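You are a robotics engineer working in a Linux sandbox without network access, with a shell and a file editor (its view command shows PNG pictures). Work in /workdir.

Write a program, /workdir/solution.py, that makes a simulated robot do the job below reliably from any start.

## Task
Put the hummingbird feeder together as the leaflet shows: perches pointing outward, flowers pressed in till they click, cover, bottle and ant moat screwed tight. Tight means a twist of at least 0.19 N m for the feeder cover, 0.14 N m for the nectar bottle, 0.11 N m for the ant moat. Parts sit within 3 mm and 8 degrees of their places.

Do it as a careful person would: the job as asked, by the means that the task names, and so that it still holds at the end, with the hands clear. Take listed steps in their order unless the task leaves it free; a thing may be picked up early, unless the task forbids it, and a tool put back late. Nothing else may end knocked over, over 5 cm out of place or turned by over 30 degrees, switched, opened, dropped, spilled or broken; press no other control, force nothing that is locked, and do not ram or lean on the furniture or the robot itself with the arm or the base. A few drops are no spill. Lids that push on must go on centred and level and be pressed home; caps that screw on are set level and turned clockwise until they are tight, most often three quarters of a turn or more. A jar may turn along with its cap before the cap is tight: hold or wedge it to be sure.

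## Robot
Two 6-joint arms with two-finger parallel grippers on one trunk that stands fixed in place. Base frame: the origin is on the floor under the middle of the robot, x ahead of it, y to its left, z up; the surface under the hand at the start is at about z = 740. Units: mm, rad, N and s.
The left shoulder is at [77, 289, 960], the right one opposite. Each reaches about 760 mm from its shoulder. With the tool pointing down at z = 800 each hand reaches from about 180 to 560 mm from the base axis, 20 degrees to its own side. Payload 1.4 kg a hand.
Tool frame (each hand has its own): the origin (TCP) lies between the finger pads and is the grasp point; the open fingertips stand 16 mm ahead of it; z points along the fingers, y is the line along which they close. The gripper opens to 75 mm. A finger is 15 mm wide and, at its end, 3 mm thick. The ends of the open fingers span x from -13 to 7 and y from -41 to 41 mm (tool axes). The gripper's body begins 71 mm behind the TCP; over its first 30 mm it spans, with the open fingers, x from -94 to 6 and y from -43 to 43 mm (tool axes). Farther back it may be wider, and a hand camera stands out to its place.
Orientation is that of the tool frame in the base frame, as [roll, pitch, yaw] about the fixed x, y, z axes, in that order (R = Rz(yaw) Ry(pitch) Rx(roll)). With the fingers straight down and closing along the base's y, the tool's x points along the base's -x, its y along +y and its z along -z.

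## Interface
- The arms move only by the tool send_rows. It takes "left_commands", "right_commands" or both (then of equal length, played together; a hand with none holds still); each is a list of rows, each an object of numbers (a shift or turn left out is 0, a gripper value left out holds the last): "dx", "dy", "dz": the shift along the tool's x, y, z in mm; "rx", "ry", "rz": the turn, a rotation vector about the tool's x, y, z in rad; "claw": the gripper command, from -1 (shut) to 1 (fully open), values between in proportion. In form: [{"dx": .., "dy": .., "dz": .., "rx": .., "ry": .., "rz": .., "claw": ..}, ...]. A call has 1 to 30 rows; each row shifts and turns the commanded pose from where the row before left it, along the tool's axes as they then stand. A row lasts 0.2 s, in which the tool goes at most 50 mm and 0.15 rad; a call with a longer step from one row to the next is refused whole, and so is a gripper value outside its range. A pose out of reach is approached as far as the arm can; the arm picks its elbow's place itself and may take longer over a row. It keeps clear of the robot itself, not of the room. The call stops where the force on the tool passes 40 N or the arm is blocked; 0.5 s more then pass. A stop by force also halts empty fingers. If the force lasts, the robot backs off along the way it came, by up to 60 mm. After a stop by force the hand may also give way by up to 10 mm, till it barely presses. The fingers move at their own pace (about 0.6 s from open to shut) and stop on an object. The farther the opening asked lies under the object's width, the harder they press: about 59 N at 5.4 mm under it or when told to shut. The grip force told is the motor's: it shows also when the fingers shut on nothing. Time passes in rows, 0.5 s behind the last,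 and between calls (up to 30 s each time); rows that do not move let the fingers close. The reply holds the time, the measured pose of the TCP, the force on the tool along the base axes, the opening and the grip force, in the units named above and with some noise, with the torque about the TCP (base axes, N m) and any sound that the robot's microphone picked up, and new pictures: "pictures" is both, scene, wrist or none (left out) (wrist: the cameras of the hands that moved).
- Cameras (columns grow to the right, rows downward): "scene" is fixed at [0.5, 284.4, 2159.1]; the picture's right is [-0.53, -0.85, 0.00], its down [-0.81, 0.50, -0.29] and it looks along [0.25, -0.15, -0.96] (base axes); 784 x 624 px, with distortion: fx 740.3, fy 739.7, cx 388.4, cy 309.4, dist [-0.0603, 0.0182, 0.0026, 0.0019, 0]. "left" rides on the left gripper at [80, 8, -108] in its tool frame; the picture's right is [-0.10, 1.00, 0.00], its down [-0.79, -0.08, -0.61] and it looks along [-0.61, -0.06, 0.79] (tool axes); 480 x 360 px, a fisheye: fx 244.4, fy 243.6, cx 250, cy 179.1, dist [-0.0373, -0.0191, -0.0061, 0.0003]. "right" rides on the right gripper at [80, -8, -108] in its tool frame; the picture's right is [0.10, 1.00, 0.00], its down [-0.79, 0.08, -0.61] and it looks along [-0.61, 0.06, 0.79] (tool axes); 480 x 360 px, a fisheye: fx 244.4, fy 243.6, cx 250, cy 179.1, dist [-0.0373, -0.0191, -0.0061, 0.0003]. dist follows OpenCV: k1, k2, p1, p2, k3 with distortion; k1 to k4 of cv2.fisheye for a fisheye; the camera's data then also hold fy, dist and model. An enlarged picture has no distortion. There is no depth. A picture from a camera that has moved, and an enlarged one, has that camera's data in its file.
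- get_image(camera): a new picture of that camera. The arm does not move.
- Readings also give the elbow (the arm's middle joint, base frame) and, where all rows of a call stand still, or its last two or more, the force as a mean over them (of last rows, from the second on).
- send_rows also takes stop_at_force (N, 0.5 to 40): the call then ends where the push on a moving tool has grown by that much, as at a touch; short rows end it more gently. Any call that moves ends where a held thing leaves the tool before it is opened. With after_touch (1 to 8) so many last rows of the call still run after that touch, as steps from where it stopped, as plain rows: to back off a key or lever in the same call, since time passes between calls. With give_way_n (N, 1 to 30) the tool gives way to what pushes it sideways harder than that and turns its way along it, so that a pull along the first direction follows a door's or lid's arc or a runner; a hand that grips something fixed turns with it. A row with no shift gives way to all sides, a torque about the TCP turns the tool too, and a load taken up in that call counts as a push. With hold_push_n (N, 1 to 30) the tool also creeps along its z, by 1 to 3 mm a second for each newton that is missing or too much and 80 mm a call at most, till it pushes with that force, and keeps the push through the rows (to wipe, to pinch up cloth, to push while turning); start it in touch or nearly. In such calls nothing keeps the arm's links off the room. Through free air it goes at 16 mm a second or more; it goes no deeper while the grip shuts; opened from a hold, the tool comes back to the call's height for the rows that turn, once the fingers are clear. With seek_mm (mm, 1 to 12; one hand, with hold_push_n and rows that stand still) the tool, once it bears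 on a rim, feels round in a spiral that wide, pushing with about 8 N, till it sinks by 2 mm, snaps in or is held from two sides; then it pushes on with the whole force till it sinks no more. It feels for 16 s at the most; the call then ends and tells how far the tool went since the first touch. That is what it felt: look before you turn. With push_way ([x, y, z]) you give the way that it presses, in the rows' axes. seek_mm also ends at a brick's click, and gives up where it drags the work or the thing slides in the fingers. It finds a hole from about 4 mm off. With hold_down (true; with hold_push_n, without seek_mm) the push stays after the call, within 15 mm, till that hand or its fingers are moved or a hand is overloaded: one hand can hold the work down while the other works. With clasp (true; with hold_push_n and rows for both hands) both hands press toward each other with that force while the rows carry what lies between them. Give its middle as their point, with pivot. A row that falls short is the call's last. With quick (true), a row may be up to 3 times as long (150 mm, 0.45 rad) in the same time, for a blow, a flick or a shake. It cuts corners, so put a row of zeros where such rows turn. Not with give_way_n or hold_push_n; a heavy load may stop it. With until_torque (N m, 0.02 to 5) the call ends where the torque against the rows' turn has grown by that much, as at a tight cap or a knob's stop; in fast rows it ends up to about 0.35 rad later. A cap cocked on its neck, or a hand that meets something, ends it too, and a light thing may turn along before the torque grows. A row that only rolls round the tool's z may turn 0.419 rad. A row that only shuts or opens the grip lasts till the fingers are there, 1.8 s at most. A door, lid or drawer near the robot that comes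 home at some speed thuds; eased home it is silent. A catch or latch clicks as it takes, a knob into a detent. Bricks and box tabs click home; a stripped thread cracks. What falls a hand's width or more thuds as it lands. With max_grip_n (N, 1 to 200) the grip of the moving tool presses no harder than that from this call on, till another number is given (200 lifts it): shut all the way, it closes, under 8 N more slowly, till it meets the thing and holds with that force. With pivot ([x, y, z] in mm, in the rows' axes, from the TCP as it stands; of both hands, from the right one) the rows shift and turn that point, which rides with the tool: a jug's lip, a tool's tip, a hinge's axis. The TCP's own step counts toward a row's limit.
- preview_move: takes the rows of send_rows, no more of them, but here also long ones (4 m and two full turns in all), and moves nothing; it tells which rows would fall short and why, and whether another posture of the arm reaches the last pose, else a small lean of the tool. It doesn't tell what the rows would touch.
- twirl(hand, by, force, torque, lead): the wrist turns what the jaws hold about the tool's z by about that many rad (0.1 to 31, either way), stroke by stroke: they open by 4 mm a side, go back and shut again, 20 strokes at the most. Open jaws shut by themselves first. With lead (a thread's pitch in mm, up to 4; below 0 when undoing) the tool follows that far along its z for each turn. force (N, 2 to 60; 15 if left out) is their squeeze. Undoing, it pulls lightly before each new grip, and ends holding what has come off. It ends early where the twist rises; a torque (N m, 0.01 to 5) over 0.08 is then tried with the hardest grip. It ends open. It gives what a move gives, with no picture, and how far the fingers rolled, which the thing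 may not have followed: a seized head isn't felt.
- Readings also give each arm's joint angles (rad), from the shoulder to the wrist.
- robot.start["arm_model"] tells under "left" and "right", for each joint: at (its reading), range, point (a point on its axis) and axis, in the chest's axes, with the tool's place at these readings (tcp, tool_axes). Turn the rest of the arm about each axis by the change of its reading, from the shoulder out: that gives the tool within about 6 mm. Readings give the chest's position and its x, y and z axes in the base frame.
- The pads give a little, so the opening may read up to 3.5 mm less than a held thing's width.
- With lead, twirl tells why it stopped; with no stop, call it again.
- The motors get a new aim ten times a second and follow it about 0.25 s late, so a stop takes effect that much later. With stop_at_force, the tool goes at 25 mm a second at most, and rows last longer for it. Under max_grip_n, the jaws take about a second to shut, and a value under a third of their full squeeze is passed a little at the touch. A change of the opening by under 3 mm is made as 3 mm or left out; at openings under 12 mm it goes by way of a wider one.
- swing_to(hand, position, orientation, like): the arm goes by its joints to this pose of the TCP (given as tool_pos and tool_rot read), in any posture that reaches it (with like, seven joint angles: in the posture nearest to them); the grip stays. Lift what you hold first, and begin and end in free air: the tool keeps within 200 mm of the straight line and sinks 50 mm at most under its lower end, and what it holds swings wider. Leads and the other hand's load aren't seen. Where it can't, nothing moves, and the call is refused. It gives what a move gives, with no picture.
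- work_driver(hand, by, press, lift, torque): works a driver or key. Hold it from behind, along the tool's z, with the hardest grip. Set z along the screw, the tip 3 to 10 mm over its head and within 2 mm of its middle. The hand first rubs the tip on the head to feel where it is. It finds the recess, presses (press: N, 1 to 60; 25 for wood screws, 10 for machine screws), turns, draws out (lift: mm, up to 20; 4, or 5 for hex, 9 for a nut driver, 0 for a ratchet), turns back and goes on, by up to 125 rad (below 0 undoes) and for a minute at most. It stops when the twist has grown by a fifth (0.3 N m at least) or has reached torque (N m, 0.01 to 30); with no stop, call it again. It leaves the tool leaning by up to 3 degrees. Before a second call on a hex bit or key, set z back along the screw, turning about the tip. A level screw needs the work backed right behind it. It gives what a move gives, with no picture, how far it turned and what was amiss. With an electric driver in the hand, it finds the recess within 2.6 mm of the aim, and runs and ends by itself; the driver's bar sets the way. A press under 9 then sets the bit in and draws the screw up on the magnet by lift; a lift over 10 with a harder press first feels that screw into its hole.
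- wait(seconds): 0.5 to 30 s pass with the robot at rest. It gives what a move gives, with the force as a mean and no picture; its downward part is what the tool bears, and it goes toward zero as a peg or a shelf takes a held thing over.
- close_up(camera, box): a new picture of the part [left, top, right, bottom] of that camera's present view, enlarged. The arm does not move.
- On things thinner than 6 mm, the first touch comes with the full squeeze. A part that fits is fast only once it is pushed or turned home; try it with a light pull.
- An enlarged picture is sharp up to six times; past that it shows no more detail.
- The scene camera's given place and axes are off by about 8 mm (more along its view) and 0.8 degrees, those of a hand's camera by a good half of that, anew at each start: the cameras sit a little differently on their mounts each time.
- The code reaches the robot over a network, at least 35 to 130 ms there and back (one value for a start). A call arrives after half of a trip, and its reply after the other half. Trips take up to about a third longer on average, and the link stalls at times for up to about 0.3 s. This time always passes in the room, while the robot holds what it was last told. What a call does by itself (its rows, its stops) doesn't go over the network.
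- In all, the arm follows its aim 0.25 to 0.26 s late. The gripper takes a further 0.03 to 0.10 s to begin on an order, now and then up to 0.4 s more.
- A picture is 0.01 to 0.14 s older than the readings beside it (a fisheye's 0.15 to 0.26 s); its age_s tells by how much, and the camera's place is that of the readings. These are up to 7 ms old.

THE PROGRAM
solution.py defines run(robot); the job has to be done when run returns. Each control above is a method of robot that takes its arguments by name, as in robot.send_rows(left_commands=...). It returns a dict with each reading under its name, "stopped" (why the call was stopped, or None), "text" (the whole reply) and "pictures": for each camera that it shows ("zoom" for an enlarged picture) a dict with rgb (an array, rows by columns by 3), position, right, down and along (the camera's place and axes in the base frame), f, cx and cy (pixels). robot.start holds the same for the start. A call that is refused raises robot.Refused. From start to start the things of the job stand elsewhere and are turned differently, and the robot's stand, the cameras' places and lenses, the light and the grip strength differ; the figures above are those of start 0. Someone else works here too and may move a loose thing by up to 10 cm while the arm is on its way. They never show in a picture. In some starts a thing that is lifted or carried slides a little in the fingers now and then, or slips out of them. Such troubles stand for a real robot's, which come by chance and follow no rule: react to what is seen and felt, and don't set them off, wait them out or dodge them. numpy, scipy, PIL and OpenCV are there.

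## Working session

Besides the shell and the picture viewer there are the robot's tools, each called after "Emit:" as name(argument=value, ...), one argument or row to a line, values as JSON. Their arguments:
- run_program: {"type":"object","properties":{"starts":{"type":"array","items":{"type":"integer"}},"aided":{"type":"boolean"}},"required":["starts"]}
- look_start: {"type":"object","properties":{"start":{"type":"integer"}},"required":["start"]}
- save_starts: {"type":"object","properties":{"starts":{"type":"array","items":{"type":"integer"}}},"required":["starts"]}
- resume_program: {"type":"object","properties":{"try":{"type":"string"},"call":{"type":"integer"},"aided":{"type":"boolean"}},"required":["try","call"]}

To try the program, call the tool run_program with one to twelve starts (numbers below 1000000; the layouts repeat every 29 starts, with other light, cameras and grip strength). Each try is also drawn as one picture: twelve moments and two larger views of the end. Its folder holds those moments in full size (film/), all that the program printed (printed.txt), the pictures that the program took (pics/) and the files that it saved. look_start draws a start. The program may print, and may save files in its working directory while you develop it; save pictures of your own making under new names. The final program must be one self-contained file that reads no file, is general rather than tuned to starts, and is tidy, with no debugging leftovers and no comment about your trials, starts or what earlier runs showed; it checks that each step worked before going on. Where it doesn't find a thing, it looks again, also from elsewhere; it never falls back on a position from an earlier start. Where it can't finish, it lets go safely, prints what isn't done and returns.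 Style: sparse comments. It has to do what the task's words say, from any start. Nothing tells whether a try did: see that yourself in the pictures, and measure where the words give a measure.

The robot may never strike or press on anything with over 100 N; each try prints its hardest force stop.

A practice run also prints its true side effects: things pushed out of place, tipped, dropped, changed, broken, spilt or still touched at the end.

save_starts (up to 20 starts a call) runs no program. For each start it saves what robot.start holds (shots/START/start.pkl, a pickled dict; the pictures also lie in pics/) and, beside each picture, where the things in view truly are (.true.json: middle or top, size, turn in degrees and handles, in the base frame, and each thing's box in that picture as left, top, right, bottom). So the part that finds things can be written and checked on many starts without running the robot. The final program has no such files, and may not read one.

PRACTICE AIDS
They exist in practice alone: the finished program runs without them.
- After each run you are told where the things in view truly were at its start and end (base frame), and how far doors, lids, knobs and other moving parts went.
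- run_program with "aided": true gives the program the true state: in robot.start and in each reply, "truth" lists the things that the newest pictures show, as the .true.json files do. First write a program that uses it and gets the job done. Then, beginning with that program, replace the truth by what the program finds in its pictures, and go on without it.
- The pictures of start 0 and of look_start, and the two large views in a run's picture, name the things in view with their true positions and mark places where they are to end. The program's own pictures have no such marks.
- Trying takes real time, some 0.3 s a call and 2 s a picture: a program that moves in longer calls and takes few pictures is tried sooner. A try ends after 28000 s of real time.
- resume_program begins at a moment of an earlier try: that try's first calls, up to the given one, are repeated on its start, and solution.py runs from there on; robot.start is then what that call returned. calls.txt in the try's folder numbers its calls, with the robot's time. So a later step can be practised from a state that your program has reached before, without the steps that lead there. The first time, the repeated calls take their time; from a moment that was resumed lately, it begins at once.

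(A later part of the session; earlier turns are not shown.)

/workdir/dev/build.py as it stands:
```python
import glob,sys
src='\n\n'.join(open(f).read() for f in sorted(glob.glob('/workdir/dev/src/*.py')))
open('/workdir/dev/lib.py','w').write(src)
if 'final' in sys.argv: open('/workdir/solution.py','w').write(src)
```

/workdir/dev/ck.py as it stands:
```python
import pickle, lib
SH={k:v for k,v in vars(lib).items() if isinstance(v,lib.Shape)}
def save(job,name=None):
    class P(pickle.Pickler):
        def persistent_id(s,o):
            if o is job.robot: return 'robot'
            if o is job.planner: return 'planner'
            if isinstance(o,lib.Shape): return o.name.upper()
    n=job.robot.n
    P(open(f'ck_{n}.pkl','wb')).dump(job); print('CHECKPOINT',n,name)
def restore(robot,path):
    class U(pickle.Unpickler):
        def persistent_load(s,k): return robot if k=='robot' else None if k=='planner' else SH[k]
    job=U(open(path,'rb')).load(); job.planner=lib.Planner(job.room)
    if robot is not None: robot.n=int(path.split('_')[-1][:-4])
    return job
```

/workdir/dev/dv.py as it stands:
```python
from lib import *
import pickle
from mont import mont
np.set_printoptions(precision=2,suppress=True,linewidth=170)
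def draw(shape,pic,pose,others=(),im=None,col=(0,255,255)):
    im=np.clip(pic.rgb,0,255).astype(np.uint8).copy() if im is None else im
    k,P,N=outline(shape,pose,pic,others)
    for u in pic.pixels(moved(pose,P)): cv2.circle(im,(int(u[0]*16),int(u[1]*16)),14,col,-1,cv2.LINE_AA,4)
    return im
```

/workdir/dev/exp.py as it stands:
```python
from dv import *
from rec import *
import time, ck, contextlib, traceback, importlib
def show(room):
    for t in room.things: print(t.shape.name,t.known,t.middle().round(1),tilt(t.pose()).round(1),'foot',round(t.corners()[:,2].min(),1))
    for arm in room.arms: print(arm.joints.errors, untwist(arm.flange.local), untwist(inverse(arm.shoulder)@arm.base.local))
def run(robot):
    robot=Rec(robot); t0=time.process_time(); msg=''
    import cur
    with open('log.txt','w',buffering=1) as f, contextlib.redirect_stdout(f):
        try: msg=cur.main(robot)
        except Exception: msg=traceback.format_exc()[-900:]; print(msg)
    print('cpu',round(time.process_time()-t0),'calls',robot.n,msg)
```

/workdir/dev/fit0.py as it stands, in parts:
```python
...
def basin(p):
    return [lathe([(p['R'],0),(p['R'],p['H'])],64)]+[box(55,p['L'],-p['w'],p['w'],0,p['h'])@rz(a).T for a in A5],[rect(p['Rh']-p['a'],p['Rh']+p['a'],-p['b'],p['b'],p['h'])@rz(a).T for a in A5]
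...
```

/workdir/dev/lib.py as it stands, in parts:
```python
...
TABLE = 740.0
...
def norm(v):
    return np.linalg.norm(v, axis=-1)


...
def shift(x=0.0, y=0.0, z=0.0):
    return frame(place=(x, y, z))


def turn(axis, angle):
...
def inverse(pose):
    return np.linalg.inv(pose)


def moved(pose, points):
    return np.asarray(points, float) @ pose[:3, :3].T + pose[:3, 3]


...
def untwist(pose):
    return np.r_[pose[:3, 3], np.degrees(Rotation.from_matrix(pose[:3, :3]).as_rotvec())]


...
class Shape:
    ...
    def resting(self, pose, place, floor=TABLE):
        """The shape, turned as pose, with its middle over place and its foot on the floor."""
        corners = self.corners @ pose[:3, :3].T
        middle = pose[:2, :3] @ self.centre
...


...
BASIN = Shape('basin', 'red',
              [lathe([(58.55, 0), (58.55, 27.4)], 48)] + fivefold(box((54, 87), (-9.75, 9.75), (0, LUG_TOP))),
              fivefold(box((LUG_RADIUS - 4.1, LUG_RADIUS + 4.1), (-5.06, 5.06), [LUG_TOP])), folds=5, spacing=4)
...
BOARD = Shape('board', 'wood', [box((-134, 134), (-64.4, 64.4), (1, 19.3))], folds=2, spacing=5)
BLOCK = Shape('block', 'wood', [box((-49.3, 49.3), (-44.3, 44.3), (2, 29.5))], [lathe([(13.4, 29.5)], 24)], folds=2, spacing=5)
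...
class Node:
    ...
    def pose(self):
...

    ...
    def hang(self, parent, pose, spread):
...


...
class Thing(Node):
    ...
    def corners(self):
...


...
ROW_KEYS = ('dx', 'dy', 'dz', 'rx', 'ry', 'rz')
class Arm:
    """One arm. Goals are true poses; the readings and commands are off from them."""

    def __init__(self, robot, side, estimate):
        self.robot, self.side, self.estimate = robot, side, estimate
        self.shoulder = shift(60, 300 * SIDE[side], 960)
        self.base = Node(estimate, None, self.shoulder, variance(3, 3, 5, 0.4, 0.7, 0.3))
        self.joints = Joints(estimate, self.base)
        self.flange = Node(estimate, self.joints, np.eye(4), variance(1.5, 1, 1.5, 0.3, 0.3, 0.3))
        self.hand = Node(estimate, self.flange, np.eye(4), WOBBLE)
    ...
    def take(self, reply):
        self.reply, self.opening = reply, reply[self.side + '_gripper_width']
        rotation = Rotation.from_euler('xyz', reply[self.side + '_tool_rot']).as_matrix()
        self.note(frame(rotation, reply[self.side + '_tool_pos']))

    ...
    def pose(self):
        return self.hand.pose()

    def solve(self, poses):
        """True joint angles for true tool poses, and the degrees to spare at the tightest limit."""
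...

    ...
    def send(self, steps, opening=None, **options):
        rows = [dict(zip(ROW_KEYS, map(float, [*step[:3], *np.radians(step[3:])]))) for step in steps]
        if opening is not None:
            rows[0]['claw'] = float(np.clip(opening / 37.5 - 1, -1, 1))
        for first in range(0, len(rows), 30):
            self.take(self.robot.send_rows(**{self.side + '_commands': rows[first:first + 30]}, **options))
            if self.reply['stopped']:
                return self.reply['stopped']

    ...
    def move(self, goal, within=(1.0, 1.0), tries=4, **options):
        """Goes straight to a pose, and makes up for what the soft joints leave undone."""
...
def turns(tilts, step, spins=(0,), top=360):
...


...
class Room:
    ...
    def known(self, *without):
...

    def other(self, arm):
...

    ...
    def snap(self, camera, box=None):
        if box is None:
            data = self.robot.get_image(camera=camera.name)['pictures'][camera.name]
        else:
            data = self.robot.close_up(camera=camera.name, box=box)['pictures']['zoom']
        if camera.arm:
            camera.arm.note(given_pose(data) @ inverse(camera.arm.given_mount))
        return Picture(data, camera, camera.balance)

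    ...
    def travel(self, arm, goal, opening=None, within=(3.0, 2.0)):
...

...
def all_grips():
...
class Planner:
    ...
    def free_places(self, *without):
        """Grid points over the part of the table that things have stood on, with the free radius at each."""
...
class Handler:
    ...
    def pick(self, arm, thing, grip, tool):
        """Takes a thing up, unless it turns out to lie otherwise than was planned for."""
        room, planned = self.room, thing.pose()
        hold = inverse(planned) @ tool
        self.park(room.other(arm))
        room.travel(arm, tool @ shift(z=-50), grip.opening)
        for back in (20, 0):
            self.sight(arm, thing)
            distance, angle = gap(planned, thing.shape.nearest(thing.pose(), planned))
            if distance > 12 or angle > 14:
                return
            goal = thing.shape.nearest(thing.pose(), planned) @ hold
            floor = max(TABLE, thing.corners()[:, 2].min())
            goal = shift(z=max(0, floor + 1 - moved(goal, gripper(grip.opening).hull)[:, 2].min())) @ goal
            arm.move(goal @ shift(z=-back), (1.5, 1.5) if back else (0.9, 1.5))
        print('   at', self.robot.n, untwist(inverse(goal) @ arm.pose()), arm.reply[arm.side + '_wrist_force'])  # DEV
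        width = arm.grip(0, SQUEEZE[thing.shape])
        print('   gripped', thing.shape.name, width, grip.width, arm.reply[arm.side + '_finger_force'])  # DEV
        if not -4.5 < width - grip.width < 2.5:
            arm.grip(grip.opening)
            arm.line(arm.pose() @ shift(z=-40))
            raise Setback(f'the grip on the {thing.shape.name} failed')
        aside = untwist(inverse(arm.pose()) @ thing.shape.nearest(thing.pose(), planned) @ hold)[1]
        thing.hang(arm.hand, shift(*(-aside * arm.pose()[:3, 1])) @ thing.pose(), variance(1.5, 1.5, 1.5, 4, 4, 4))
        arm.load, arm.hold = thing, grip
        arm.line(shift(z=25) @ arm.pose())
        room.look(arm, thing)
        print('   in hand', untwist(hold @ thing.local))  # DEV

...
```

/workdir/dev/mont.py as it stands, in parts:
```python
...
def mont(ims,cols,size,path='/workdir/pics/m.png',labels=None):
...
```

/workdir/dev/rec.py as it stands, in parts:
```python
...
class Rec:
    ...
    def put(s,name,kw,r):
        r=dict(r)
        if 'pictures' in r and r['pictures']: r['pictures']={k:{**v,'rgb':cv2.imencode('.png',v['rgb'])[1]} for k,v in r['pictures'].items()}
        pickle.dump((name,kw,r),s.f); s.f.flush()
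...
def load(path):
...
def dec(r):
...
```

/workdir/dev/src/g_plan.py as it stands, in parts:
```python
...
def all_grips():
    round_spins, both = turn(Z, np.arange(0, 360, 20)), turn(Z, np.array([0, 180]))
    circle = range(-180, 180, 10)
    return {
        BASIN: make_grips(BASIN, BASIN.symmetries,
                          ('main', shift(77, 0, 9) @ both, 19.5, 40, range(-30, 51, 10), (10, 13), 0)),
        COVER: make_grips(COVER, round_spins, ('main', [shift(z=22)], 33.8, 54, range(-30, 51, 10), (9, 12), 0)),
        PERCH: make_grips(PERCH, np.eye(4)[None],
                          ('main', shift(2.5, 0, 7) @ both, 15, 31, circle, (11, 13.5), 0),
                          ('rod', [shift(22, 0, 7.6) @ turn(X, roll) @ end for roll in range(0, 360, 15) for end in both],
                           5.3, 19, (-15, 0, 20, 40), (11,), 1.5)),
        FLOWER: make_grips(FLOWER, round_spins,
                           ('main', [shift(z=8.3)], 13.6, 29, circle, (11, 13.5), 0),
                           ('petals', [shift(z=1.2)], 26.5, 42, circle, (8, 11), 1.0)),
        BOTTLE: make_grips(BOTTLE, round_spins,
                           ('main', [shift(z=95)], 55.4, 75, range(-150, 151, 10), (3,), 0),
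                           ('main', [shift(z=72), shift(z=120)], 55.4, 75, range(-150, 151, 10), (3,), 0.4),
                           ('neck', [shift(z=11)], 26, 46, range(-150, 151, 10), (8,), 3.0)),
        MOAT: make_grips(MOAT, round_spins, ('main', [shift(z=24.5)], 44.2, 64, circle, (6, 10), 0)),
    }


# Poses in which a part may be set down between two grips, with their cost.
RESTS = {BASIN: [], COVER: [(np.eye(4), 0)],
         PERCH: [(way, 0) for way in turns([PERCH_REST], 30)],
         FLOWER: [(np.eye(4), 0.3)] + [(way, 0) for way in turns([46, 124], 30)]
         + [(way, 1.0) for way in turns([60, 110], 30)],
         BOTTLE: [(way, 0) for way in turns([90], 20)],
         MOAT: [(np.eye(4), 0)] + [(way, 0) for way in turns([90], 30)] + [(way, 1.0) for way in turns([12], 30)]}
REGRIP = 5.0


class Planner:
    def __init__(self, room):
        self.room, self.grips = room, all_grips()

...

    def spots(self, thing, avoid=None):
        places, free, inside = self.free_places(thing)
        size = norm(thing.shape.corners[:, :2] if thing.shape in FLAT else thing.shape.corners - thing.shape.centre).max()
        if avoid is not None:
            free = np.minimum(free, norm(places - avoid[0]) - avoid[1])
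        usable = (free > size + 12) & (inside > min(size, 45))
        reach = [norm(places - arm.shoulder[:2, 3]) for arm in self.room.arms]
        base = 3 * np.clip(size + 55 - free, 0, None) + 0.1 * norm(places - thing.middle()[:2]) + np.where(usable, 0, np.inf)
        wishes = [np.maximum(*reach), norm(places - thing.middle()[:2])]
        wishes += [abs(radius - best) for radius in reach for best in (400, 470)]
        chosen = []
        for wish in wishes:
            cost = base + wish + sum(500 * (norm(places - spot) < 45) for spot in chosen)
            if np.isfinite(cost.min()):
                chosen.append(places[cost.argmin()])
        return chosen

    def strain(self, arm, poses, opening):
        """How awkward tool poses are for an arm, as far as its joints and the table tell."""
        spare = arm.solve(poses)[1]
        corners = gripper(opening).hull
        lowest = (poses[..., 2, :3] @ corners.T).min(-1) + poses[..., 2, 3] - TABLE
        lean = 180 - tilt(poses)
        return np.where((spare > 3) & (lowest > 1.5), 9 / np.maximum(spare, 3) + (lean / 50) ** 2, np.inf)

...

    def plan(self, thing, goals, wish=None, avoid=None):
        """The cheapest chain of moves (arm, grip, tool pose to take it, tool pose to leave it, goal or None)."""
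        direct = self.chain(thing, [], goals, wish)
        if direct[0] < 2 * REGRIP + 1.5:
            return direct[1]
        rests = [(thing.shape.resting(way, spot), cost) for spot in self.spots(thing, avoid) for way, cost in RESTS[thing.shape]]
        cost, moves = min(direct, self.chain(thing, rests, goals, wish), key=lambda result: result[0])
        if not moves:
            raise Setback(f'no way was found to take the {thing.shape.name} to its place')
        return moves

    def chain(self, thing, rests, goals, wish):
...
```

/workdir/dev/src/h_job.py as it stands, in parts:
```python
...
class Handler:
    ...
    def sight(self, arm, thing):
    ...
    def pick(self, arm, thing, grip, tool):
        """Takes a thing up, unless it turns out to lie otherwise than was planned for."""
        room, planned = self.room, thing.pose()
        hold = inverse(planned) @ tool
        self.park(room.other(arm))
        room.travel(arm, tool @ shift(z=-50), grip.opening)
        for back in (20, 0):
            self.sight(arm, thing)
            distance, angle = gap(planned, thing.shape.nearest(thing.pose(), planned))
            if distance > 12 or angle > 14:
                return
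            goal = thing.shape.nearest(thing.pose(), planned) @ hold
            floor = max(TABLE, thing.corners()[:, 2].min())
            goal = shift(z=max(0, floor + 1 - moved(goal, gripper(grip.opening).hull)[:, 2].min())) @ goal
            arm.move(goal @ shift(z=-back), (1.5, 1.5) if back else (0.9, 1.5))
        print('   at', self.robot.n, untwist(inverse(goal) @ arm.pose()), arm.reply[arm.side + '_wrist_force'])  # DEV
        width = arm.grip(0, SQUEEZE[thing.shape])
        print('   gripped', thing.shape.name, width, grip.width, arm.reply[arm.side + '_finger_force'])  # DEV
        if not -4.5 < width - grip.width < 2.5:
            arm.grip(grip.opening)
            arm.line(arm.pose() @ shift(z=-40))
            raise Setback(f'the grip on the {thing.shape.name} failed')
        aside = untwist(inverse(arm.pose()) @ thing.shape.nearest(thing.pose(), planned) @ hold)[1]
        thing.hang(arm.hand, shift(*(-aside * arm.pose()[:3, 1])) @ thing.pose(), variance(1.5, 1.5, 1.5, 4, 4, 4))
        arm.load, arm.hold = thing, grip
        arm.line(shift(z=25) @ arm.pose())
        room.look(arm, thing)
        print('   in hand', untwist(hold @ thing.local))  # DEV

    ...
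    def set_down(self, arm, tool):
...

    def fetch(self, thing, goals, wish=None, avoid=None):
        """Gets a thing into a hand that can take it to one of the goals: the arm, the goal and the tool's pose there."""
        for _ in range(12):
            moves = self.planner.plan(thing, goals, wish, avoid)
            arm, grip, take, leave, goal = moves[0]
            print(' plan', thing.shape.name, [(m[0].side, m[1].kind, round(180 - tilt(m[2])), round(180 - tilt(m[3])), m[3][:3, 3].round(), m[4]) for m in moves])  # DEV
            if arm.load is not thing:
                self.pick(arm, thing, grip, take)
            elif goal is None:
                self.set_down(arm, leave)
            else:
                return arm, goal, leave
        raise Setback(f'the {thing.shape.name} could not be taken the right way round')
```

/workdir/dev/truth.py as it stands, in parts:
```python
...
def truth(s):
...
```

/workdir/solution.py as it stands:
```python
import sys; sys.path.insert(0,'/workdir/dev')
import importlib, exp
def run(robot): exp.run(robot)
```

Emit:
run_program(
  starts=[0,1,2],
)

```text
start 0: the program ran to its end; ended at 89 s after 55 calls; force stops 0; side effects: none; picture: runs/014_start0/film.png
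truly, at the start (base frame, mm): feeder basin middle [478.0, -58.0, 754.0], turned 28.0 degrees; perch middle [257.0, 315.0, 746.0], turned 84.0 degrees; perch middle [253.0, 96.0, 746.0], turned -163.0 degrees; perch middle [328.0, 168.0, 754.0], turned -70.0 degrees; perch middle [314.0, -17.0, 746.0], turned 77.0 degrees; perch middle [562.0, 385.0, 746.0], turned 41.0 degrees; feeder cover middle [332.0, -322.0, 756.0], turned 85.0 degrees; feeding flower middle [482.0, 348.0, 750.0], turned -105.0 degrees; feeding flower middle [545.0, 152.0, 750.0], turned 124.0 degrees; feeding flower middle [277.0, 367.0, 750.0], turned 63.0 degrees; feeding flower middle [244.0, -76.0, 750.0], turned 86.0 degrees; feeding flower middle [531.0, 212.0, 750.0], turned 172.0 degrees; nectar bottle middle [539.0, -229.0, 827.0], turned -28.0 degrees; ant moat middle [548.0, -431.0, 762.0], turned -108.0 degrees; drying board middle [400.0, 240.0, 750.0], turned -90.0 degrees; bottle block middle [563.0, -311.0, 755.0], turned -98.0 degrees
truly, at the end (base frame, mm): feeder basin middle [478.0, -58.0, 754.0], turned 28.0 degrees; perch middle [257.0, 315.0, 746.0], turned 84.0 degrees; perch middle [253.0, 96.0, 746.0], turned -163.0 degrees; perch middle [328.0, 168.0, 754.0], turned -70.0 degrees; perch middle [314.0, -17.0, 746.0], turned 77.0 degrees; perch middle [562.0, 385.0, 746.0], turned 41.0 degrees; feeder cover middle [332.0, -322.0, 756.0], turned 85.0 degrees; feeding flower middle [482.0, 348.0, 750.0], turned -105.0 degrees; feeding flower middle [545.0, 152.0, 750.0], turned 124.0 degrees; feeding flower middle [277.0, 367.0, 750.0], turned 63.0 degrees; feeding flower middle [244.0, -76.0, 750.0], turned 86.0 degrees; feeding flower middle [531.0, 212.0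, 750.0], turned 172.0 degrees; nectar bottle middle [539.0, -229.0, 827.0], turned -28.0 degrees; ant moat middle [548.0, -431.0, 762.0], turned -108.0 degrees; drying board middle [400.0, 240.0, 750.0], turned -90.0 degrees; bottle block middle [563.0, -311.0, 755.0], turned -98.0 degrees
cpu 16 calls 55 []

start 1: the program ran to its end; ended at 83 s after 47 calls; force stops 0; side effects: none; picture: runs/014_start1/film.png
truly, at the start (base frame, mm): feeder basin middle [540.0, -44.0, 754.0], turned -79.0 degrees; perch middle [387.0, 34.0, 746.0], turned -84.0 degrees; perch middle [340.0, 139.0, 746.0], turned -39.0 degrees; perch middle [581.0, 466.0, 746.0], turned 72.0 degrees; perch middle [328.0, -68.0, 746.0], turned 144.0 degrees; perch middle [621.0, 138.0, 746.0], turned 39.0 degrees; feeder cover middle [390.0, -247.0, 756.0], turned -70.0 degrees; feeding flower middle [368.0, 414.0, 750.0], turned -27.0 degrees; feeding flower middle [410.0, 189.0, 762.0], turned -44.0 degrees; feeding flower middle [408.0, -86.0, 750.0], turned -88.0 degrees; feeding flower middle [340.0, 260.0, 750.0], turned -147.0 degrees; feeding flower middle [522.0, -178.0, 750.0], turned 88.0 degrees; nectar bottle middle [694.0, -297.0, 768.0], turned 33.0 degrees; ant moat middle [502.0, -474.0, 762.0], turned -124.0 degrees; drying board middle [450.0, 240.0, 750.0], turned -90.0 degrees; bottle block middle [599.0, -362.0, 755.0], turned -83.0 degrees
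truly, at the end (base frame, mm): feeder basin middle [540.0, -44.0, 754.0], turned -79.0 degrees; perch middle [387.0, 34.0, 746.0], turned -84.0 degrees; perch middle [340.0, 139.0, 746.0], turned -39.0 degrees; perch middle [581.0, 466.0, 746.0], turned 72.0 degrees; perch middle [328.0, -68.0, 746.0], turned 144.0 degrees; perch middle [621.0, 138.0, 746.0], turned 39.0 degrees; feeder cover middle [390.0, -247.0, 756.0], turned -70.0 degrees; feeding flower middle [368.0, 414.0, 750.0], turned -27.0 degrees; feeding flower middle [410.0, 189.0, 762.0], turned -44.0 degrees; feeding flower middle [408.0, -86.0, 750.0], turned -88.0 degrees; feeding flower middle [340.0, 260.0, 750.0], turned -147.0 degrees; feeding flower middle [522.0, -178.0, 750.0], turned 88.0 degrees; nectar bottle middle [694.0, -297.0, 768.0], turned 33.0 degrees; ant moat middle [502.0, -474.0, 762.0], turned -124.0 degrees; drying board middle [450.0, 240.0, 750.0], turned -90.0 degrees; bottle block middle [599.0, -362.0, 755.0], turned -83.0 degrees
cpu 14 calls 47 []

start 2: the program ran to its end; ended at 91 s after 57 calls; force stops 0; side effects: none; picture: runs/014_start2/film.png
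truly, at the start (base frame, mm): feeder basin middle [472.0, 32.0, 754.0], turned -151.0 degrees; perch middle [329.0, 561.0, 746.0], turned 121.0 degrees; perch middle [248.0, 433.0, 746.0], turned -118.0 degrees; perch middle [269.0, 97.0, 746.0], turned -57.0 degrees; perch middle [565.0, 274.0, 746.0], turned 23.0 degrees; perch middle [265.0, 196.0, 746.0], turned 51.0 degrees; feeder cover middle [343.0, -212.0, 756.0], turned -105.0 degrees; feeding flower middle [516.0, 442.0, 750.0], turned 45.0 degrees; feeding flower middle [253.0, 367.0, 750.0], turned 100.0 degrees; feeding flower middle [491.0, 506.0, 750.0], turned -52.0 degrees; feeding flower middle [519.0, 183.0, 750.0], turned -19.0 degrees; feeding flower middle [315.0, 244.0, 750.0], turned 2.0 degrees; nectar bottle middle [587.0, -176.0, 768.0], turned 91.0 degrees; ant moat middle [377.0, -377.0, 762.0], turned 106.0 degrees; bottle block middle [509.0, -165.0, 755.0], turned -94.0 degrees; drying board middle [400.0, 340.0, 750.0], turned -90.0 degrees
truly, at the end (base frame, mm): feeder basin middle [472.0, 32.0, 754.0], turned -151.0 degrees; perch middle [248.0, 433.0, 746.0], turned -118.0 degrees; perch middle [269.0, 97.0, 746.0], turned -57.0 degrees; perch middle [565.0, 274.0, 746.0], turned 23.0 degrees; perch middle [265.0, 196.0, 746.0], turned 51.0 degrees; feeder cover middle [343.0, -212.0, 756.0], turned -105.0 degrees; feeding flower middle [516.0, 442.0, 750.0], turned 45.0 degrees; feeding flower middle [253.0, 367.0, 750.0], turned 100.0 degrees; feeding flower middle [491.0, 506.0, 750.0], turned -52.0 degrees; feeding flower middle [519.0, 183.0, 750.0], turned -19.0 degrees; feeding flower middle [315.0, 244.0, 750.0], turned 2.0 degrees; nectar bottle middle [587.0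, -176.0, 768.0], turned 91.0 degrees; ant moat middle [377.0, -377.0, 762.0], turned 106.0 degrees; drying board middle [400.0, 340.0, 750.0], turned -90.0 degrees; bottle block middle [509.0, -165.0, 755.0], turned -94.0 degrees
cpu 14 calls 57 ['perch']
```

```bash
cd /workdir/dev; OMP_NUM_THREADS=1 python truth.py 014; grep look ../runs/014_start1/log.txt | cut -c1-130
```

```text
014_start0 ba(5,8,-0|0/0) co(5,1,-1|0/0) bo(-1,1,0|0/0) bl(3,5,1|0/0) bo(3,4,-0|1/0) mo(6,4,1|88/90) pe(-2,-2,-0|27/27) pe(-3,0,11|5/4) pe(0,-0,-0|27/27) pe(1,-0,-0|27/27) pe(-4,1,-0|27/27) fl(-2,-2,0|0/0) fl(2,-1,0|0/0) fl(-6,0,9|0/0) fl(-1,2,0|0/0) fl(-1,2,0|0/0)
014_start1 ba(5,-2,-0|0/0) co(-7,-4,-1|0/0) bo(1,-5,0|0/0) bl(-9,-7,1|0/0) bo(-0,-22,0|89/90) mo(-11,-6,0|96/90) pe(-1,-4,-0|27/27) pe(-2,-4,-0|27/27) pe(-4,-3,0|27/27) pe(5,-9,-0|27/27) pe(-1,-9,-1|27/27) fl(3,-4,0|0/0) fl(4,-5,0|0/0) fl(2,-6,-1|0/0) fl(-4,-5,0|0/0) fl(-6,-5,0|0/0)
014_start2 ba(11,-8,-0|0/0) co(-0,-6,-1|0/0) bo(8,-5,0|0/0) bl(1,-8,1|0/0) bo(1,-10,1|89/90) mo(-2,-7,0|91/90) pe(9,-4,0|28/27) pe(5,-4,-0|27/27) pe(4,-5,-0|27/27) pe(7,-8,-0|27/27) perch MISSING fl(9,-3,0|0/0) fl(6,-4,0|0/0) fl(11,-7,0|0/0) fl(9,-8,0|0/0) fl(6,-7,0|0/0)
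   look 25 left board True [ 0.96  0.    0.89 49.17] [455.1 237.  750.2] 0.0
   look 28 left basin True [ 1.17  0.    0.92 97.94] [548.3 -40.3 753.7] 0.0
   look 30 left basin True [ 5.52  0.    0.88 86.38] [548.9 -41.4 753.7] 0.0
   look 32 left board True [ 2.66  0.    0.96 50.58] [454.  236.6 750.2] 0.0
   look 34 left basin True [ 0.7   0.    0.89 90.99] [549.8 -42.4 753.7] 0.0
   look 37 right cover True [  1.99   0.     1.   129.73] [ 385.8 -249.   754.6] 0.0
   look 40 right basin True [  5.9    0.     0.96 119.32] [545.7 -45.5 753.7] 0.0
   look 42 right basin True [ 3.9   0.    0.91 93.52] [545.5 -45.5 753.7] 0.0
   look 44 right cover True [  4.98   0.     0.98 126.88] [ 382.2 -250.9  754.6] 0.0
   look 46 right basin True [ 6.85  0.    0.9  96.46] [545.  -45.9 753.7] 0.0
```

```bash
cd /workdir/dev; cat > src/i_feeder.py <<'E'
# ---------------------------------------------------------------- assembly

FEEDER_RADIUS = 122.0


class Builder(Handler):
    def site(self):
        """Where to build: one hand must get straight above the tall feeder, and the other must reach its side."""
        room = self.room
        loose = [thing for thing in room.known() if thing.shape not in (BOARD, BLOCK)]
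        places, free, inside = self.planner.free_places(*loose)
        here = room.basin.pose()[:2, 3]
        stay = norm(places - here).argmin()
        places[stay] = here
        cost = 0.08 * np.clip(FEEDER_RADIUS + 8 - free, 0, None) + 0.1 * np.clip(65 - inside, 0, None) + 1.5
        cost[(free < 98) | (inside < 40)] += 100
        cost[stay] -= 1.5
        for thing in loose[1:]:
            apart = cKDTree(moved(thing.pose(), thing.shape.surface)[:, :2]).query(places)[0]
            cost += (apart < FEEDER_RADIUS) * (3.0 if thing is room.bottle else 1.0)
        options = []
        for arm in room.arms:
            tools = np.tile(np.eye(4), (2, len(places), 1, 1))
            offsets = places - arm.shoulder[:2, 3]
            tools = turn(Z, np.degrees(np.arctan2(offsets[:, 1], offsets[:, 0]))) @ turn(Y, 180) @ tools
            tools[..., :2, 3], tools[..., 2, 3] = places, [[TABLE + 40], [TABLE + 250]]
            spare = arm.solve(tools)[1].min(0)
            across = norm(places - room.other(arm).shoulder[:2, 3])
            total = cost + 20 / np.maximum(spare, 0.5) + 0.03 * np.clip(across - 520, 0, None) + 100 * (across > 660)
            options.append((total.min(), places[total.argmin()], arm))
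            self.dbg = getattr(self, 'dbg', {}); i = total.argmin(); self.dbg[arm.side] = total[i], places[i], free[i], inside[i], spare[i], across[i], norm(offsets[i])  # DEV
        return min(options, key=lambda option: option[0])[1:]
E
cat > fake.py <<'E'
from exp import *
from truth import truth
class FR:
    n=0
    def __init__(s,k): s.start=pickle.load(open(f'/workdir/shots/{k}/start.pkl','rb'))
def fake(k,cls):
    job=cls(FR(k)); room=job.room
    for name,c,yaw,tl in truth(k):
        t=next((t for t in room.things if t.shape.name==name and not t.known),None)
        if t is None: continue
        way=turn(Z,yaw)@turn(Y,tl); p=t.shape.resting(way,c)
        if t.shape is BASIN: p=way.copy(); p[:3,3]=c[0],c[1],TABLE
        t.hang(None,p,np.eye(6)); t.known=True
    room.footprints=[t.corners() for t in room.known()]
    return job
if __name__=='__main__':
    import lib
    g=all_grips(); lib.all_grips=lambda:g
    for k in range(29):
        job=fake(k,Builder); p,arm=job.site(); room=job.room
        near=[t.shape.name[:2] for t in room.known(room.basin,room.board,room.block) if norm(moved(t.pose(),t.shape.surface)[:,:2]-p).min()<FEEDER_RADIUS]
        d=job.dbg[arm.side]
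        print(k,len(room.known()),arm.side,'cost %.1f'%d[0],d[1].round(),'free %.0f inside %.0f spare %.1f across %.0f reach %.0f'%d[2:],near)
E
python build.py; OMP_NUM_THREADS=1 python fake.py
```

```text
0 16 right cost 5.6 [ 296. -162.] free 249 inside 70 spare 9.4 across 519 reach 273 ['co', 'fl']
1 16 right cost 8.1 [ 369. -221.] free 204 inside 70 spare 6.6 across 606 reach 319 ['co']
2 16 right cost 4.6 [ 292. -162.] free 172 inside 70 spare 9.6 across 517 reach 270 ['co']
3 16 right cost 8.7 [ 374. -186.] free 199 inside 60 spare 5.1 across 579 reach 334 ['co']
4 16 right cost 8.4 [ 382. -209.] free 213 inside 60 spare 5.1 across 602 reach 334 []
5 16 right cost 5.6 [ 337. -144.] free 187 inside 70 spare 6.7 across 524 reach 318 ['co']
6 16 right cost 4.6 [ 291. -164.] free 165 inside 70 spare 9.6 across 518 reach 268 ['co']
7 16 right cost 6.8 [ 349. -147.] free 163 inside 60 spare 5.8 across 532 reach 327 ['co']
8 16 right cost 6.3 [ 331. -145.] free 204 inside 70 spare 7.1 across 521 reach 313 ['co', 'pe']
9 16 right cost 7.1 [ 353. -155.] free 159 inside 60 spare 5.8 across 541 reach 327 ['co']
10 16 right cost 5.9 [ 342. -137.] free 240 inside 70 spare 5.9 across 520 reach 326 ['co']
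11 16 right cost 5.6 [ 293. -162.] free 167 inside 70 spare 9.5 across 517 reach 271 ['co', 'fl']
12 16 right cost 6.7 [ 348. -143.] free 199 inside 60 spare 5.8 across 528 reach 328 ['co']
13 16 right cost 6.5 [ 344. -143.] free 215 inside 60 spare 6.1 across 526 reach 324 ['co']
14 16 right cost 6.9 [ 332. -143.] free 168 inside 60 spare 7.0 across 520 reach 315 ['fl', 'fl']
15 16 right cost 12.8 [ 385. -203.] free 171 inside 40 spare 4.5 across 598 reach 339 ['co', 'mo']
16 16 right cost 24.9 [ 419. -244.] free 137 inside 40 spare 1.3 across 652 reach 363 ['co']
17 16 left cost 11.3 [349. 134.] free 124 inside 40 spare 5.2 across 521 reach 333 ['mo', 'pe', 'pe']
18 16 right cost 6.3 [ 341. -143.] free 165 inside 60 spare 6.3 across 524 reach 322 ['co']
19 16 right cost 5.7 [ 339. -146.] free 167 inside 70 spare 6.6 across 526 reach 319 ['co']
20 16 right cost 5.4 [ 342. -146.] free 194 inside 60 spare 6.4 across 528 reach 322 []
21 16 right cost 5.6 [ 337. -140.] free 169 inside 70 spare 6.5 across 520 reach 320 ['co']
22 16 left cost 42.1 [ 550. -100.] free 126 inside 160 spare -155.1 across 529 reach 633 []
23 15 right cost 15.5 [ 408. -258.] free 421 inside 40 spare 3.2 across 657 reach 350 ['co']
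24 15 right cost 6.0 [ 339. -170.] free 329 inside 70 spare 7.5 across 547 reach 308 ['co']
25 16 right cost 8.2 [ 353. -136.] free 214 inside 40 spare 5.0 across 525 reach 336 []
26 16 right cost 9.3 [ 381. -203.] free 195 inside 60 spare 5.0 across 597 reach 335 ['co']
27 15 right cost 15.1 [ 406. -254.] free 516 inside 40 spare 3.3 across 654 reach 349 ['co']
28 16 right cost 6.1 [ 336. -139.] free 201 inside 60 spare 6.5 across 518 reach 320 ['pe']
```

```bash
cd /workdir/dev; python - <<'E'
p='src/g_plan.py'; s=open(p).read()
s=s.replace("self.room, self.grips = room, all_grips()","self.room, self.grips, self.reserved = room, all_grips(), None")
s=s.replace("def spots(self, thing, avoid=None):","def spots(self, thing):")
s=s.replace('''        if avoid is not None:
            free = np.minimum(free, norm(places - avoid[0]) - avoid[1])
''','''        if self.reserved is not None:
            free = np.minimum(free, norm(places - self.reserved) - FEEDER_RADIUS)
''')
s=s.replace("def plan(self, thing, goals, wish=None, avoid=None):","def plan(self, thing, goals, wish=None):")
s=s.replace('''        rests = [(thing.shape.resting(way, spot), cost) for spot in self.spots(thing, avoid) for way, cost in RESTS[thing.shape]]
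        cost, moves = min(direct, self.chain(thing, rests, goals, wish), key=lambda result: result[0])
''','''        cost, moves = min(direct, self.chain(thing, self.rests(thing), goals, wish), key=lambda result: result[0])
''')
s=s.replace('''    def strain(self''','''    def rests(self, thing):
        return [(thing.shape.resting(way, spot), cost) for spot in self.spots(thing) for way, cost in RESTS[thing.shape]]

    def strain(self''')
s=s.replace("REGRIP = 5.0","REGRIP = 5.0\nFEEDER_RADIUS = 122.0")
s=s.replace("RESTS = {BASIN: [],","RESTS = {BASIN: [(way, 0) for way in turns([0], 0, (0, 24, 48))],")
open(p,'w').write(s)
p='src/h_job.py'; s=open(p).read()
s=s.replace("def fetch(self, thing, goals, wish=None, avoid=None):","def fetch(self, thing, goals, wish=None):").replace("goals, wish, avoid)","goals, wish)")
s+='''
    def carry(self, thing, goals):
        arm, _, tool = self.fetch(thing, goals)
        self.set_down(arm, tool)
'''
open(p,'w').write(s)
p='src/i_feeder.py'; s=open(p).read()
s=s.replace("FEEDER_RADIUS = 122.0\n\n\n","")
s=s.replace('''            tools = np.tile(np.eye(4), (2, len(places), 1, 1))
            offsets = places - arm.shoulder[:2, 3]
            tools = turn(Z, np.degrees(np.arctan2(offsets[:, 1], offsets[:, 0]))) @ turn(Y, 180) @ tools
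            tools[..., :2, 3], tools[..., 2, 3] = places, [[TABLE + 40], [TABLE + 250]]
''','''            offsets = places - arm.shoulder[:2, 3]
            tools = turn(Z, np.degrees(np.arctan2(offsets[:, 1], offsets[:, 0])) + [[0], [50]]) @ turn(Y, 180)
            tools[..., :2, 3], tools[..., 2, 3] = places, [[TABLE + 40], [TABLE + 235]]
''')
s=s.replace("(inside < 40)","(inside < 28)").replace("20 / np.maximum(spare, 0.5)","15 / np.maximum(spare, 0.5)")
s+='''
    def place_basin(self):
        room = self.room
        place, self.turner = self.site()
        self.planner.reserved = place
        print('site', place, self.turner.side)  # DEV
        for thing in room.known(room.basin, room.board, room.block):
            if norm(moved(thing.pose(), thing.shape.surface)[:, :2] - place).min() < FEEDER_RADIUS:
                self.carry(thing, self.planner.rests(thing))
        if norm(room.basin.pose()[:2, 3] - place) > 12:
            self.carry(room.basin, [(shift(*place, TABLE) @ turn(Z, yaw), 0) for yaw in range(0, 72, 12)])

    def lower(self, arm, parent, seat, heights):
        """Brings the held part down over its seat (a pose on the parent), looking at both on the way."""
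        thing = arm.load

        def tool(height):
            return parent.pose() @ seat @ shift(z=height) @ inverse(thing.local)

        self.room.travel(arm, tool(heights[0]))
        for height in heights[1:]:
            self.sight(arm, parent)
            self.sight(arm, thing)
            arm.move(tool(height), (0.6, 0.8))
            print('   over', self.robot.n, untwist(inverse(parent.pose() @ seat) @ thing.pose()))  # DEV
        return tool
'''
open(p,'w').write(s)
E
python build.py; OMP_NUM_THREADS=1 python fake.py | awk '{print}' | sed -n '2p;4,5p;16,18p;23,24p;28p'
cat > cur.py <<'E'
from exp import *
def main(robot):
    job=ck.restore(robot,'/workdir/runs/014_start0/ck_55.pkl'); job.__class__=Builder; room=job.room
    job.place_basin(); ck.save(job,'basin')
    show(room)
E
```

```text
1 16 right cost 6.4 [ 369. -221.] free 204 inside 70 spare 11.1 across 606 reach 319 ['co']
3 16 right cost 6.1 [ 384. -186.] free 189 inside 70 spare 9.1 across 585 reach 344 ['co']
4 16 right cost 4.7 [ 382. -119.] free 231 inside 60 spare 6.2 across 528 reach 369 []
15 16 right cost 8.2 [ 404. -172.] free 155 inside 60 spare 6.5 across 584 reach 367 ['co', 'mo']
16 16 right cost 9.0 [ 413. -165.] free 142 inside 40 spare 4.9 across 584 reach 378 []
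17 16 right cost 6.0 [ 386. -114.] free 170 inside 60 spare 5.4 across 527 reach 375 ['co']
22 16 right cost 11.5 [ 420. -190.] free 145 inside 30 spare 5.3 across 608 reach 376 ['co']
23 15 right cost 9.3 [ 418. -188.] free 350 inside 50 spare 5.4 across 605 reach 375 ['co']
27 15 right cost 10.0 [ 416. -244.] free 505 inside 50 spare 7.3 across 650 reach 361 ['co']
```

Emit:
resume_program(
  try="014_start0",
  call=55,
)

```text
start 0: the program ran to its end; ended at 106 s after 12 calls; force stops 0; side effects: none; picture: runs/015_start0/film.png
truly, at the start (base frame, mm): feeder basin middle [478.0, -58.0, 754.0], turned 28.0 degrees; perch middle [257.0, 315.0, 746.0], turned 84.0 degrees; perch middle [253.0, 96.0, 746.0], turned -163.0 degrees; perch middle [328.0, 168.0, 754.0], turned -70.0 degrees; perch middle [314.0, -17.0, 746.0], turned 77.0 degrees; perch middle [562.0, 385.0, 746.0], turned 41.0 degrees; feeder cover middle [332.0, -322.0, 756.0], turned 85.0 degrees; feeding flower middle [482.0, 348.0, 750.0], turned -105.0 degrees; feeding flower middle [545.0, 152.0, 750.0], turned 124.0 degrees; feeding flower middle [277.0, 367.0, 750.0], turned 63.0 degrees; feeding flower middle [244.0, -76.0, 750.0], turned 86.0 degrees; feeding flower middle [531.0, 212.0, 750.0], turned 172.0 degrees; nectar bottle middle [539.0, -229.0, 827.0], turned -28.0 degrees; ant moat middle [548.0, -431.0, 762.0], turned -108.0 degrees; drying board middle [400.0, 240.0, 750.0], turned -90.0 degrees; bottle block middle [563.0, -311.0, 755.0], turned -98.0 degrees
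truly, at the end (base frame, mm): feeder basin middle [478.0, -58.0, 754.0], turned 28.0 degrees; perch middle [257.0, 315.0, 746.0], turned 84.0 degrees; perch middle [253.0, 96.0, 746.0], turned -163.0 degrees; perch middle [328.0, 168.0, 754.0], turned -70.0 degrees; perch middle [314.0, -17.0, 746.0], turned 77.0 degrees; perch middle [562.0, 385.0, 746.0], turned 41.0 degrees; feeder cover middle [331.0, -323.0, 756.0], turned 85.0 degrees; feeding flower middle [482.0, 348.0, 750.0], turned -105.0 degrees; feeding flower middle [545.0, 152.0, 750.0], turned 124.0 degrees; feeding flower middle [277.0, 367.0, 750.0], turned 63.0 degrees; feeding flower middle [244.0, -76.0, 750.0], turned 86.0 degrees; feeding flower middle [531.0, 212.0, 750.0], turned 172.0 degrees; nectar bottle middle [539.0, -229.0, 827.0], turned -28.0 degrees; ant moat middle [548.0, -431.0, 762.0], turned -108.0 degrees; bottle block middle [563.0, -311.0, 755.0], turned -98.0 degrees; drying board middle [400.0, 240.0, 750.0], turned -90.0 degrees
cpu 2 calls 67 Traceback (most recent call last):
  File "/workdir/dev/exp.py", line 11, in run
    try: msg=cur.main(robot)
             ~~~~~~~~^^^^^^^
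  File "/workdir/dev/cur.py", line 4, in main
    job.place_basin(); ck.save(job,'basin')
    ~~~~~~~~~~~~~~~^^
  File "/workdir/dev/lib.py", line 1410, in place_basin
    self.carry(thing, self.planner.rests(thing))
    ~~~~~~~~~~^^^^^^^^^^^^^^^^^^^^^^^^^^^^^^^^^^
  File "/workdir/dev/lib.py", line 1370, in carry
    arm, _, tool = self.fetch(thing, goals)
                   ~~~~~~~~~~^^^^^^^^^^^^^^
  File "/workdir/dev/lib.py", line 1362, in fetch
    self.pick(arm, thing, grip, take)
    ~~~~~~~~~^^^^^^^^^^^^^^^^^^^^^^^^
  File "/workdir/dev/lib.py", line 1328, in pick
    raise Setback(f'the grip on the {thing.shape.name} failed')
lib.Setback: the grip on the cover failed
```

```bash
cd /workdir/dev; head -12 ../runs/015_start0/log.txt | cut -c1-200; cat > calls.py <<'E'
import sys,glob
from dv import *
from rec import *
def brief(path,a,b,text=False):
    L=load(path); off=0
    try: off=int(open(path.replace('rec.pkl','offset')).read())
    except Exception: pass
    for i,(n,kw,r) in enumerate(L):
        if not a<=i+off<=b or n=='start': continue
        if n in('close_up','get_image'): print(i+off,n,kw.get('camera')); continue
        side=kw.get('hand') or ('left' if 'left_commands' in kw else 'right'); rows=kw.get(side+'_commands',[])
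        s=np.array([[q.get(k,0) for k in ROW_KEYS] for q in rows]).reshape(-1,6).sum(0); s[3:]=np.degrees(s[3:])
        o={k:v for k,v in kw.items() if 'commands' not in k and k!='hand'}
        print(i+off,n[:5],side[0],len(rows),s.round(1),o or '','>',np.array(r[side+'_tool_pos']),'F',np.array(r[side+'_wrist_force']),'M',np.array(r[side+'_moment']),'w',r[side+'_gripper_width'],r[side+'_finger_force'],r['stopped'] or '',extra(r))
def extra(r):
    return ' | '.join(l for l in r['text'].split('\n') if not l.startswith(('time_s','left_','right_','chest','left joints','right joints')))
def pics(path,ns,cols=4,size=300):
    L=load(path); off=0
    try: off=int(open(path.replace('rec.pkl','offset')).read())
    except Exception: pass
    ims=[list(dec(L[n-off][2])['pictures'].values())[0]['rgb'] for n in ns]; mont(ims,min(cols,len(ims)),size,labels=ns)
if __name__=='__main__':
    p=glob.glob(f'/workdir/runs/{sys.argv[1]}*/rec.pkl')[0]
    if sys.argv[2]=='p': pics(p,[int(a) for a in sys.argv[4:]],4,int(sys.argv[3]))
    else: brief(p,int(sys.argv[2]),int(sys.argv[3]))
E
sed -i "s|    if robot is not None: robot.n=int(path.split('_')\[-1\]\[:-4\])|    if robot is not None: robot.n=int(path.split('_')[-1][:-4]); open('offset','w').write(str(robot.n))|" ck.py; echo 55 > ../runs/015_start0/offset; python calls.py 015 56 70
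```

```text
site [ 298.77 -165.3 ] right
 plan cover [('right', 'main', 0, 0, array([ 320., -375.,  771.]), np.int64(3))]
   look 58 right cover True [  4.99   0.     0.95 129.35] [ 336.5 -321.3  754.6] 0.0
   look 60 right cover True [  2.49   0.     0.92 109.18] [ 336.4 -321.2  754.6] 0.0
   at 64 [-0.41 -0.01  0.45  0.02 -0.06 -0.06] [3.5, -0.3, -2.6]
   gripped cover 37.2 33.8 59.1
Traceback (most recent call last):
  File "/workdir/dev/exp.py", line 11, in run
    try: msg=cur.main(robot)
             ~~~~~~~~^^^^^^^
  File "/workdir/dev/cur.py", line 4, in main
    job.place_basin(); ck.save(job,'basin')
56 send_ r 11 [ 26.  154.1 168.8  -0.1  12.  -22. ]  > [ 330.9 -314.6  827.5] F [-1.2 -0.8  2.5] M [0.08 0.06 0.06] w 54.0 0.0  
57 send_ r 4 [-2.1 -3.8  3.4  0.5 -0.4 -0.2]  > [ 331.8 -317.2  823.9] F [-0.1  1.4  1.9] M [ 0.06  0.05 -0.05] w 54.0 0.1  
58 close_up right
59 send_ r 6 [-0.5 -4.1 30.3  0.5 -0.1 -0.3]  > [ 329.8 -320.2  793.1] F [-2.1 -0.1  2.3] M [ 0.08  0.01 -0.05] w 54.0 0.1  
60 close_up right
61 send_ r 5 [-0.4 -0.3 20.1  0.1  0.1 -0.2]  > [ 329.  -320.   773.5] F [-0.8 -0.3  1.9] M [ 0.03  0.01 -0.05] w 54.0 0.0  
62 send_ r 4 [-0.3  0.8  0.5  0.1  0.2 -0. ]  > [ 331.1 -319.8  772.1] F [-4.1  0.3  1.8] M [ 0.03 -0.02 -0.02] w 54.0 0.1  
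63 send_ r 4 [ 1.7  0.  -0.9  0.   0.1  0. ]  > [ 329.6 -319.7  771.8] F [ 2.7 -0.7 -0.5] M [ 0.08 -0.05 -0.05] w 54.0 0.0  
64 send_ r 4 [ 0.3  0.4 -1.2  0.  -0.  -0.1]  > [ 329.9 -319.4  772.6] F [ 3.5 -0.3 -2.6] M [ 0.03 -0.1  -0.01] w 54.0 0.0  
65 send_ r 1 [0. 0. 0. 0. 0. 0.] {'max_grip_n': 200} > [ 329.1 -318.8  772.9] F [-2.2 -1.3 -1. ] M [ 0.06 -0.02 -0.04] w 37.2 59.1  
66 send_ r 1 [0. 0. 0. 0. 0. 0.] {'max_grip_n': 200} > [ 329.3 -319.4  772.7] F [ 1.5 -0.1 -2.2] M [-0.02 -0.04 -0.07] w 54.2 0.0  
67 send_ r 6 [  1.8   1.5 -40.1  -0.   -0.   -0. ]  > [ 329.2 -319.3  812.9] F [ 1.9  0.4 -3.4] M [ 0.02 -0.06  0.  ] w 54.2 0.1  
```

```bash
cd /workdir/dev; python calls.py 015 p 480 58 60
```

```text
(no output)
```

View /workdir/pics/m.png

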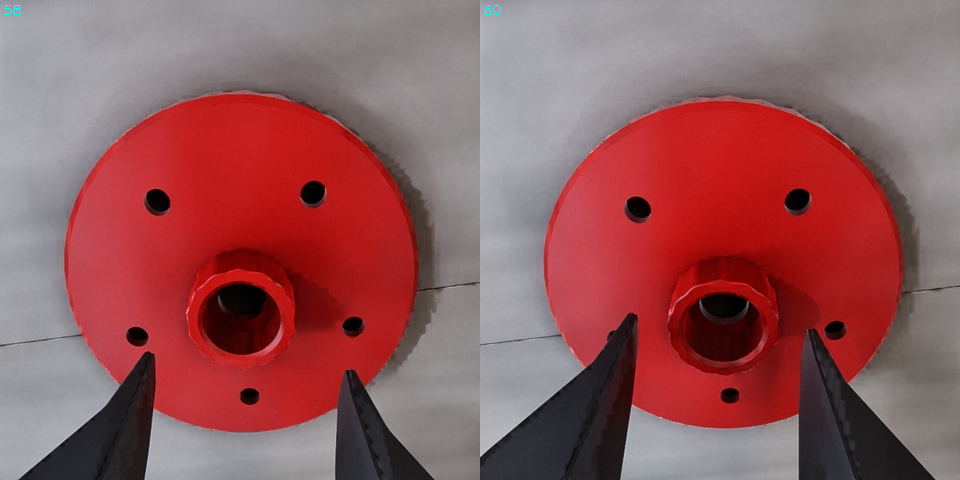

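```bash
cd /workdir/dev; sed -i "s/('main', \[shift(z=22)\], 33.8, 54,/('main', [shift(z=22)], 36, 56,/" src/g_plan.py; sed -i "s/if not -4.5 < width - grip.width < 2.5:/if abs(width - grip.width) > 4.5:/" src/h_job.py; python build.py
cat > lg <<'E'
#!/bin/bash
d=$(ls -d /workdir/runs/* | tail -1); [ -n "$1" ] && d=$(ls -d /workdir/runs/$1* | tail -1)
sed -e 's/np.int64//g; s/array//g; s/  */ /g' $d/log.txt | cut -c1-${2:-170}
E
chmod +x lg
```

```text
(no output)
```

Emit:
resume_program(
  try="014_start0",
  call=55,
)

```text
start 0: the program ran to its end; ended at 185 s after 63 calls; force stops 0; side effects: none; picture: runs/016_start0/film.png
truly, at the start (base frame, mm): feeder basin middle [478.0, -58.0, 754.0], turned 28.0 degrees; perch middle [257.0, 315.0, 746.0], turned 84.0 degrees; perch middle [253.0, 96.0, 746.0], turned -163.0 degrees; perch middle [328.0, 168.0, 754.0], turned -70.0 degrees; perch middle [314.0, -17.0, 746.0], turned 77.0 degrees; perch middle [562.0, 385.0, 746.0], turned 41.0 degrees; feeder cover middle [332.0, -322.0, 756.0], turned 85.0 degrees; feeding flower middle [482.0, 348.0, 750.0], turned -105.0 degrees; feeding flower middle [545.0, 152.0, 750.0], turned 124.0 degrees; feeding flower middle [277.0, 367.0, 750.0], turned 63.0 degrees; feeding flower middle [244.0, -76.0, 750.0], turned 86.0 degrees; feeding flower middle [531.0, 212.0, 750.0], turned 172.0 degrees; nectar bottle middle [539.0, -229.0, 827.0], turned -28.0 degrees; ant moat middle [548.0, -431.0, 762.0], turned -108.0 degrees; drying board middle [400.0, 240.0, 750.0], turned -90.0 degrees; bottle block middle [563.0, -311.0, 755.0], turned -98.0 degrees
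truly, at the end (base frame, mm): feeder basin middle [297.0, -170.0, 754.0], turned -7.0 degrees; perch middle [257.0, 315.0, 746.0], turned 84.0 degrees; perch middle [253.0, 96.0, 746.0], turned -163.0 degrees; perch middle [328.0, 168.0, 754.0], turned -70.0 degrees; perch middle [314.0, -17.0, 746.0], turned 77.0 degrees; perch middle [562.0, 385.0, 746.0], turned 41.0 degrees; feeder cover middle [315.0, -375.0, 756.0], turned 77.0 degrees; feeding flower middle [482.0, 348.0, 750.0], turned -105.0 degrees; feeding flower middle [545.0, 152.0, 750.0], turned 124.0 degrees; feeding flower middle [277.0, 367.0, 750.0], turned 63.0 degrees; feeding flower middle [247.0, 5.0, 750.0], turned 95.0 degrees; feeding flower middle [531.0, 212.0, 750.0], turned 172.0 degrees; nectar bottle middle [539.0, -229.0, 827.0], turned -28.0 degrees; ant moat middle [548.0, -431.0, 762.0], turned -108.0 degrees; drying board middle [400.0, 240.0, 750.0], turned -90.0 degrees; bottle block middle [563.0, -311.0, 755.0], turned -98.0 degrees
cpu 6 calls 118 None
```

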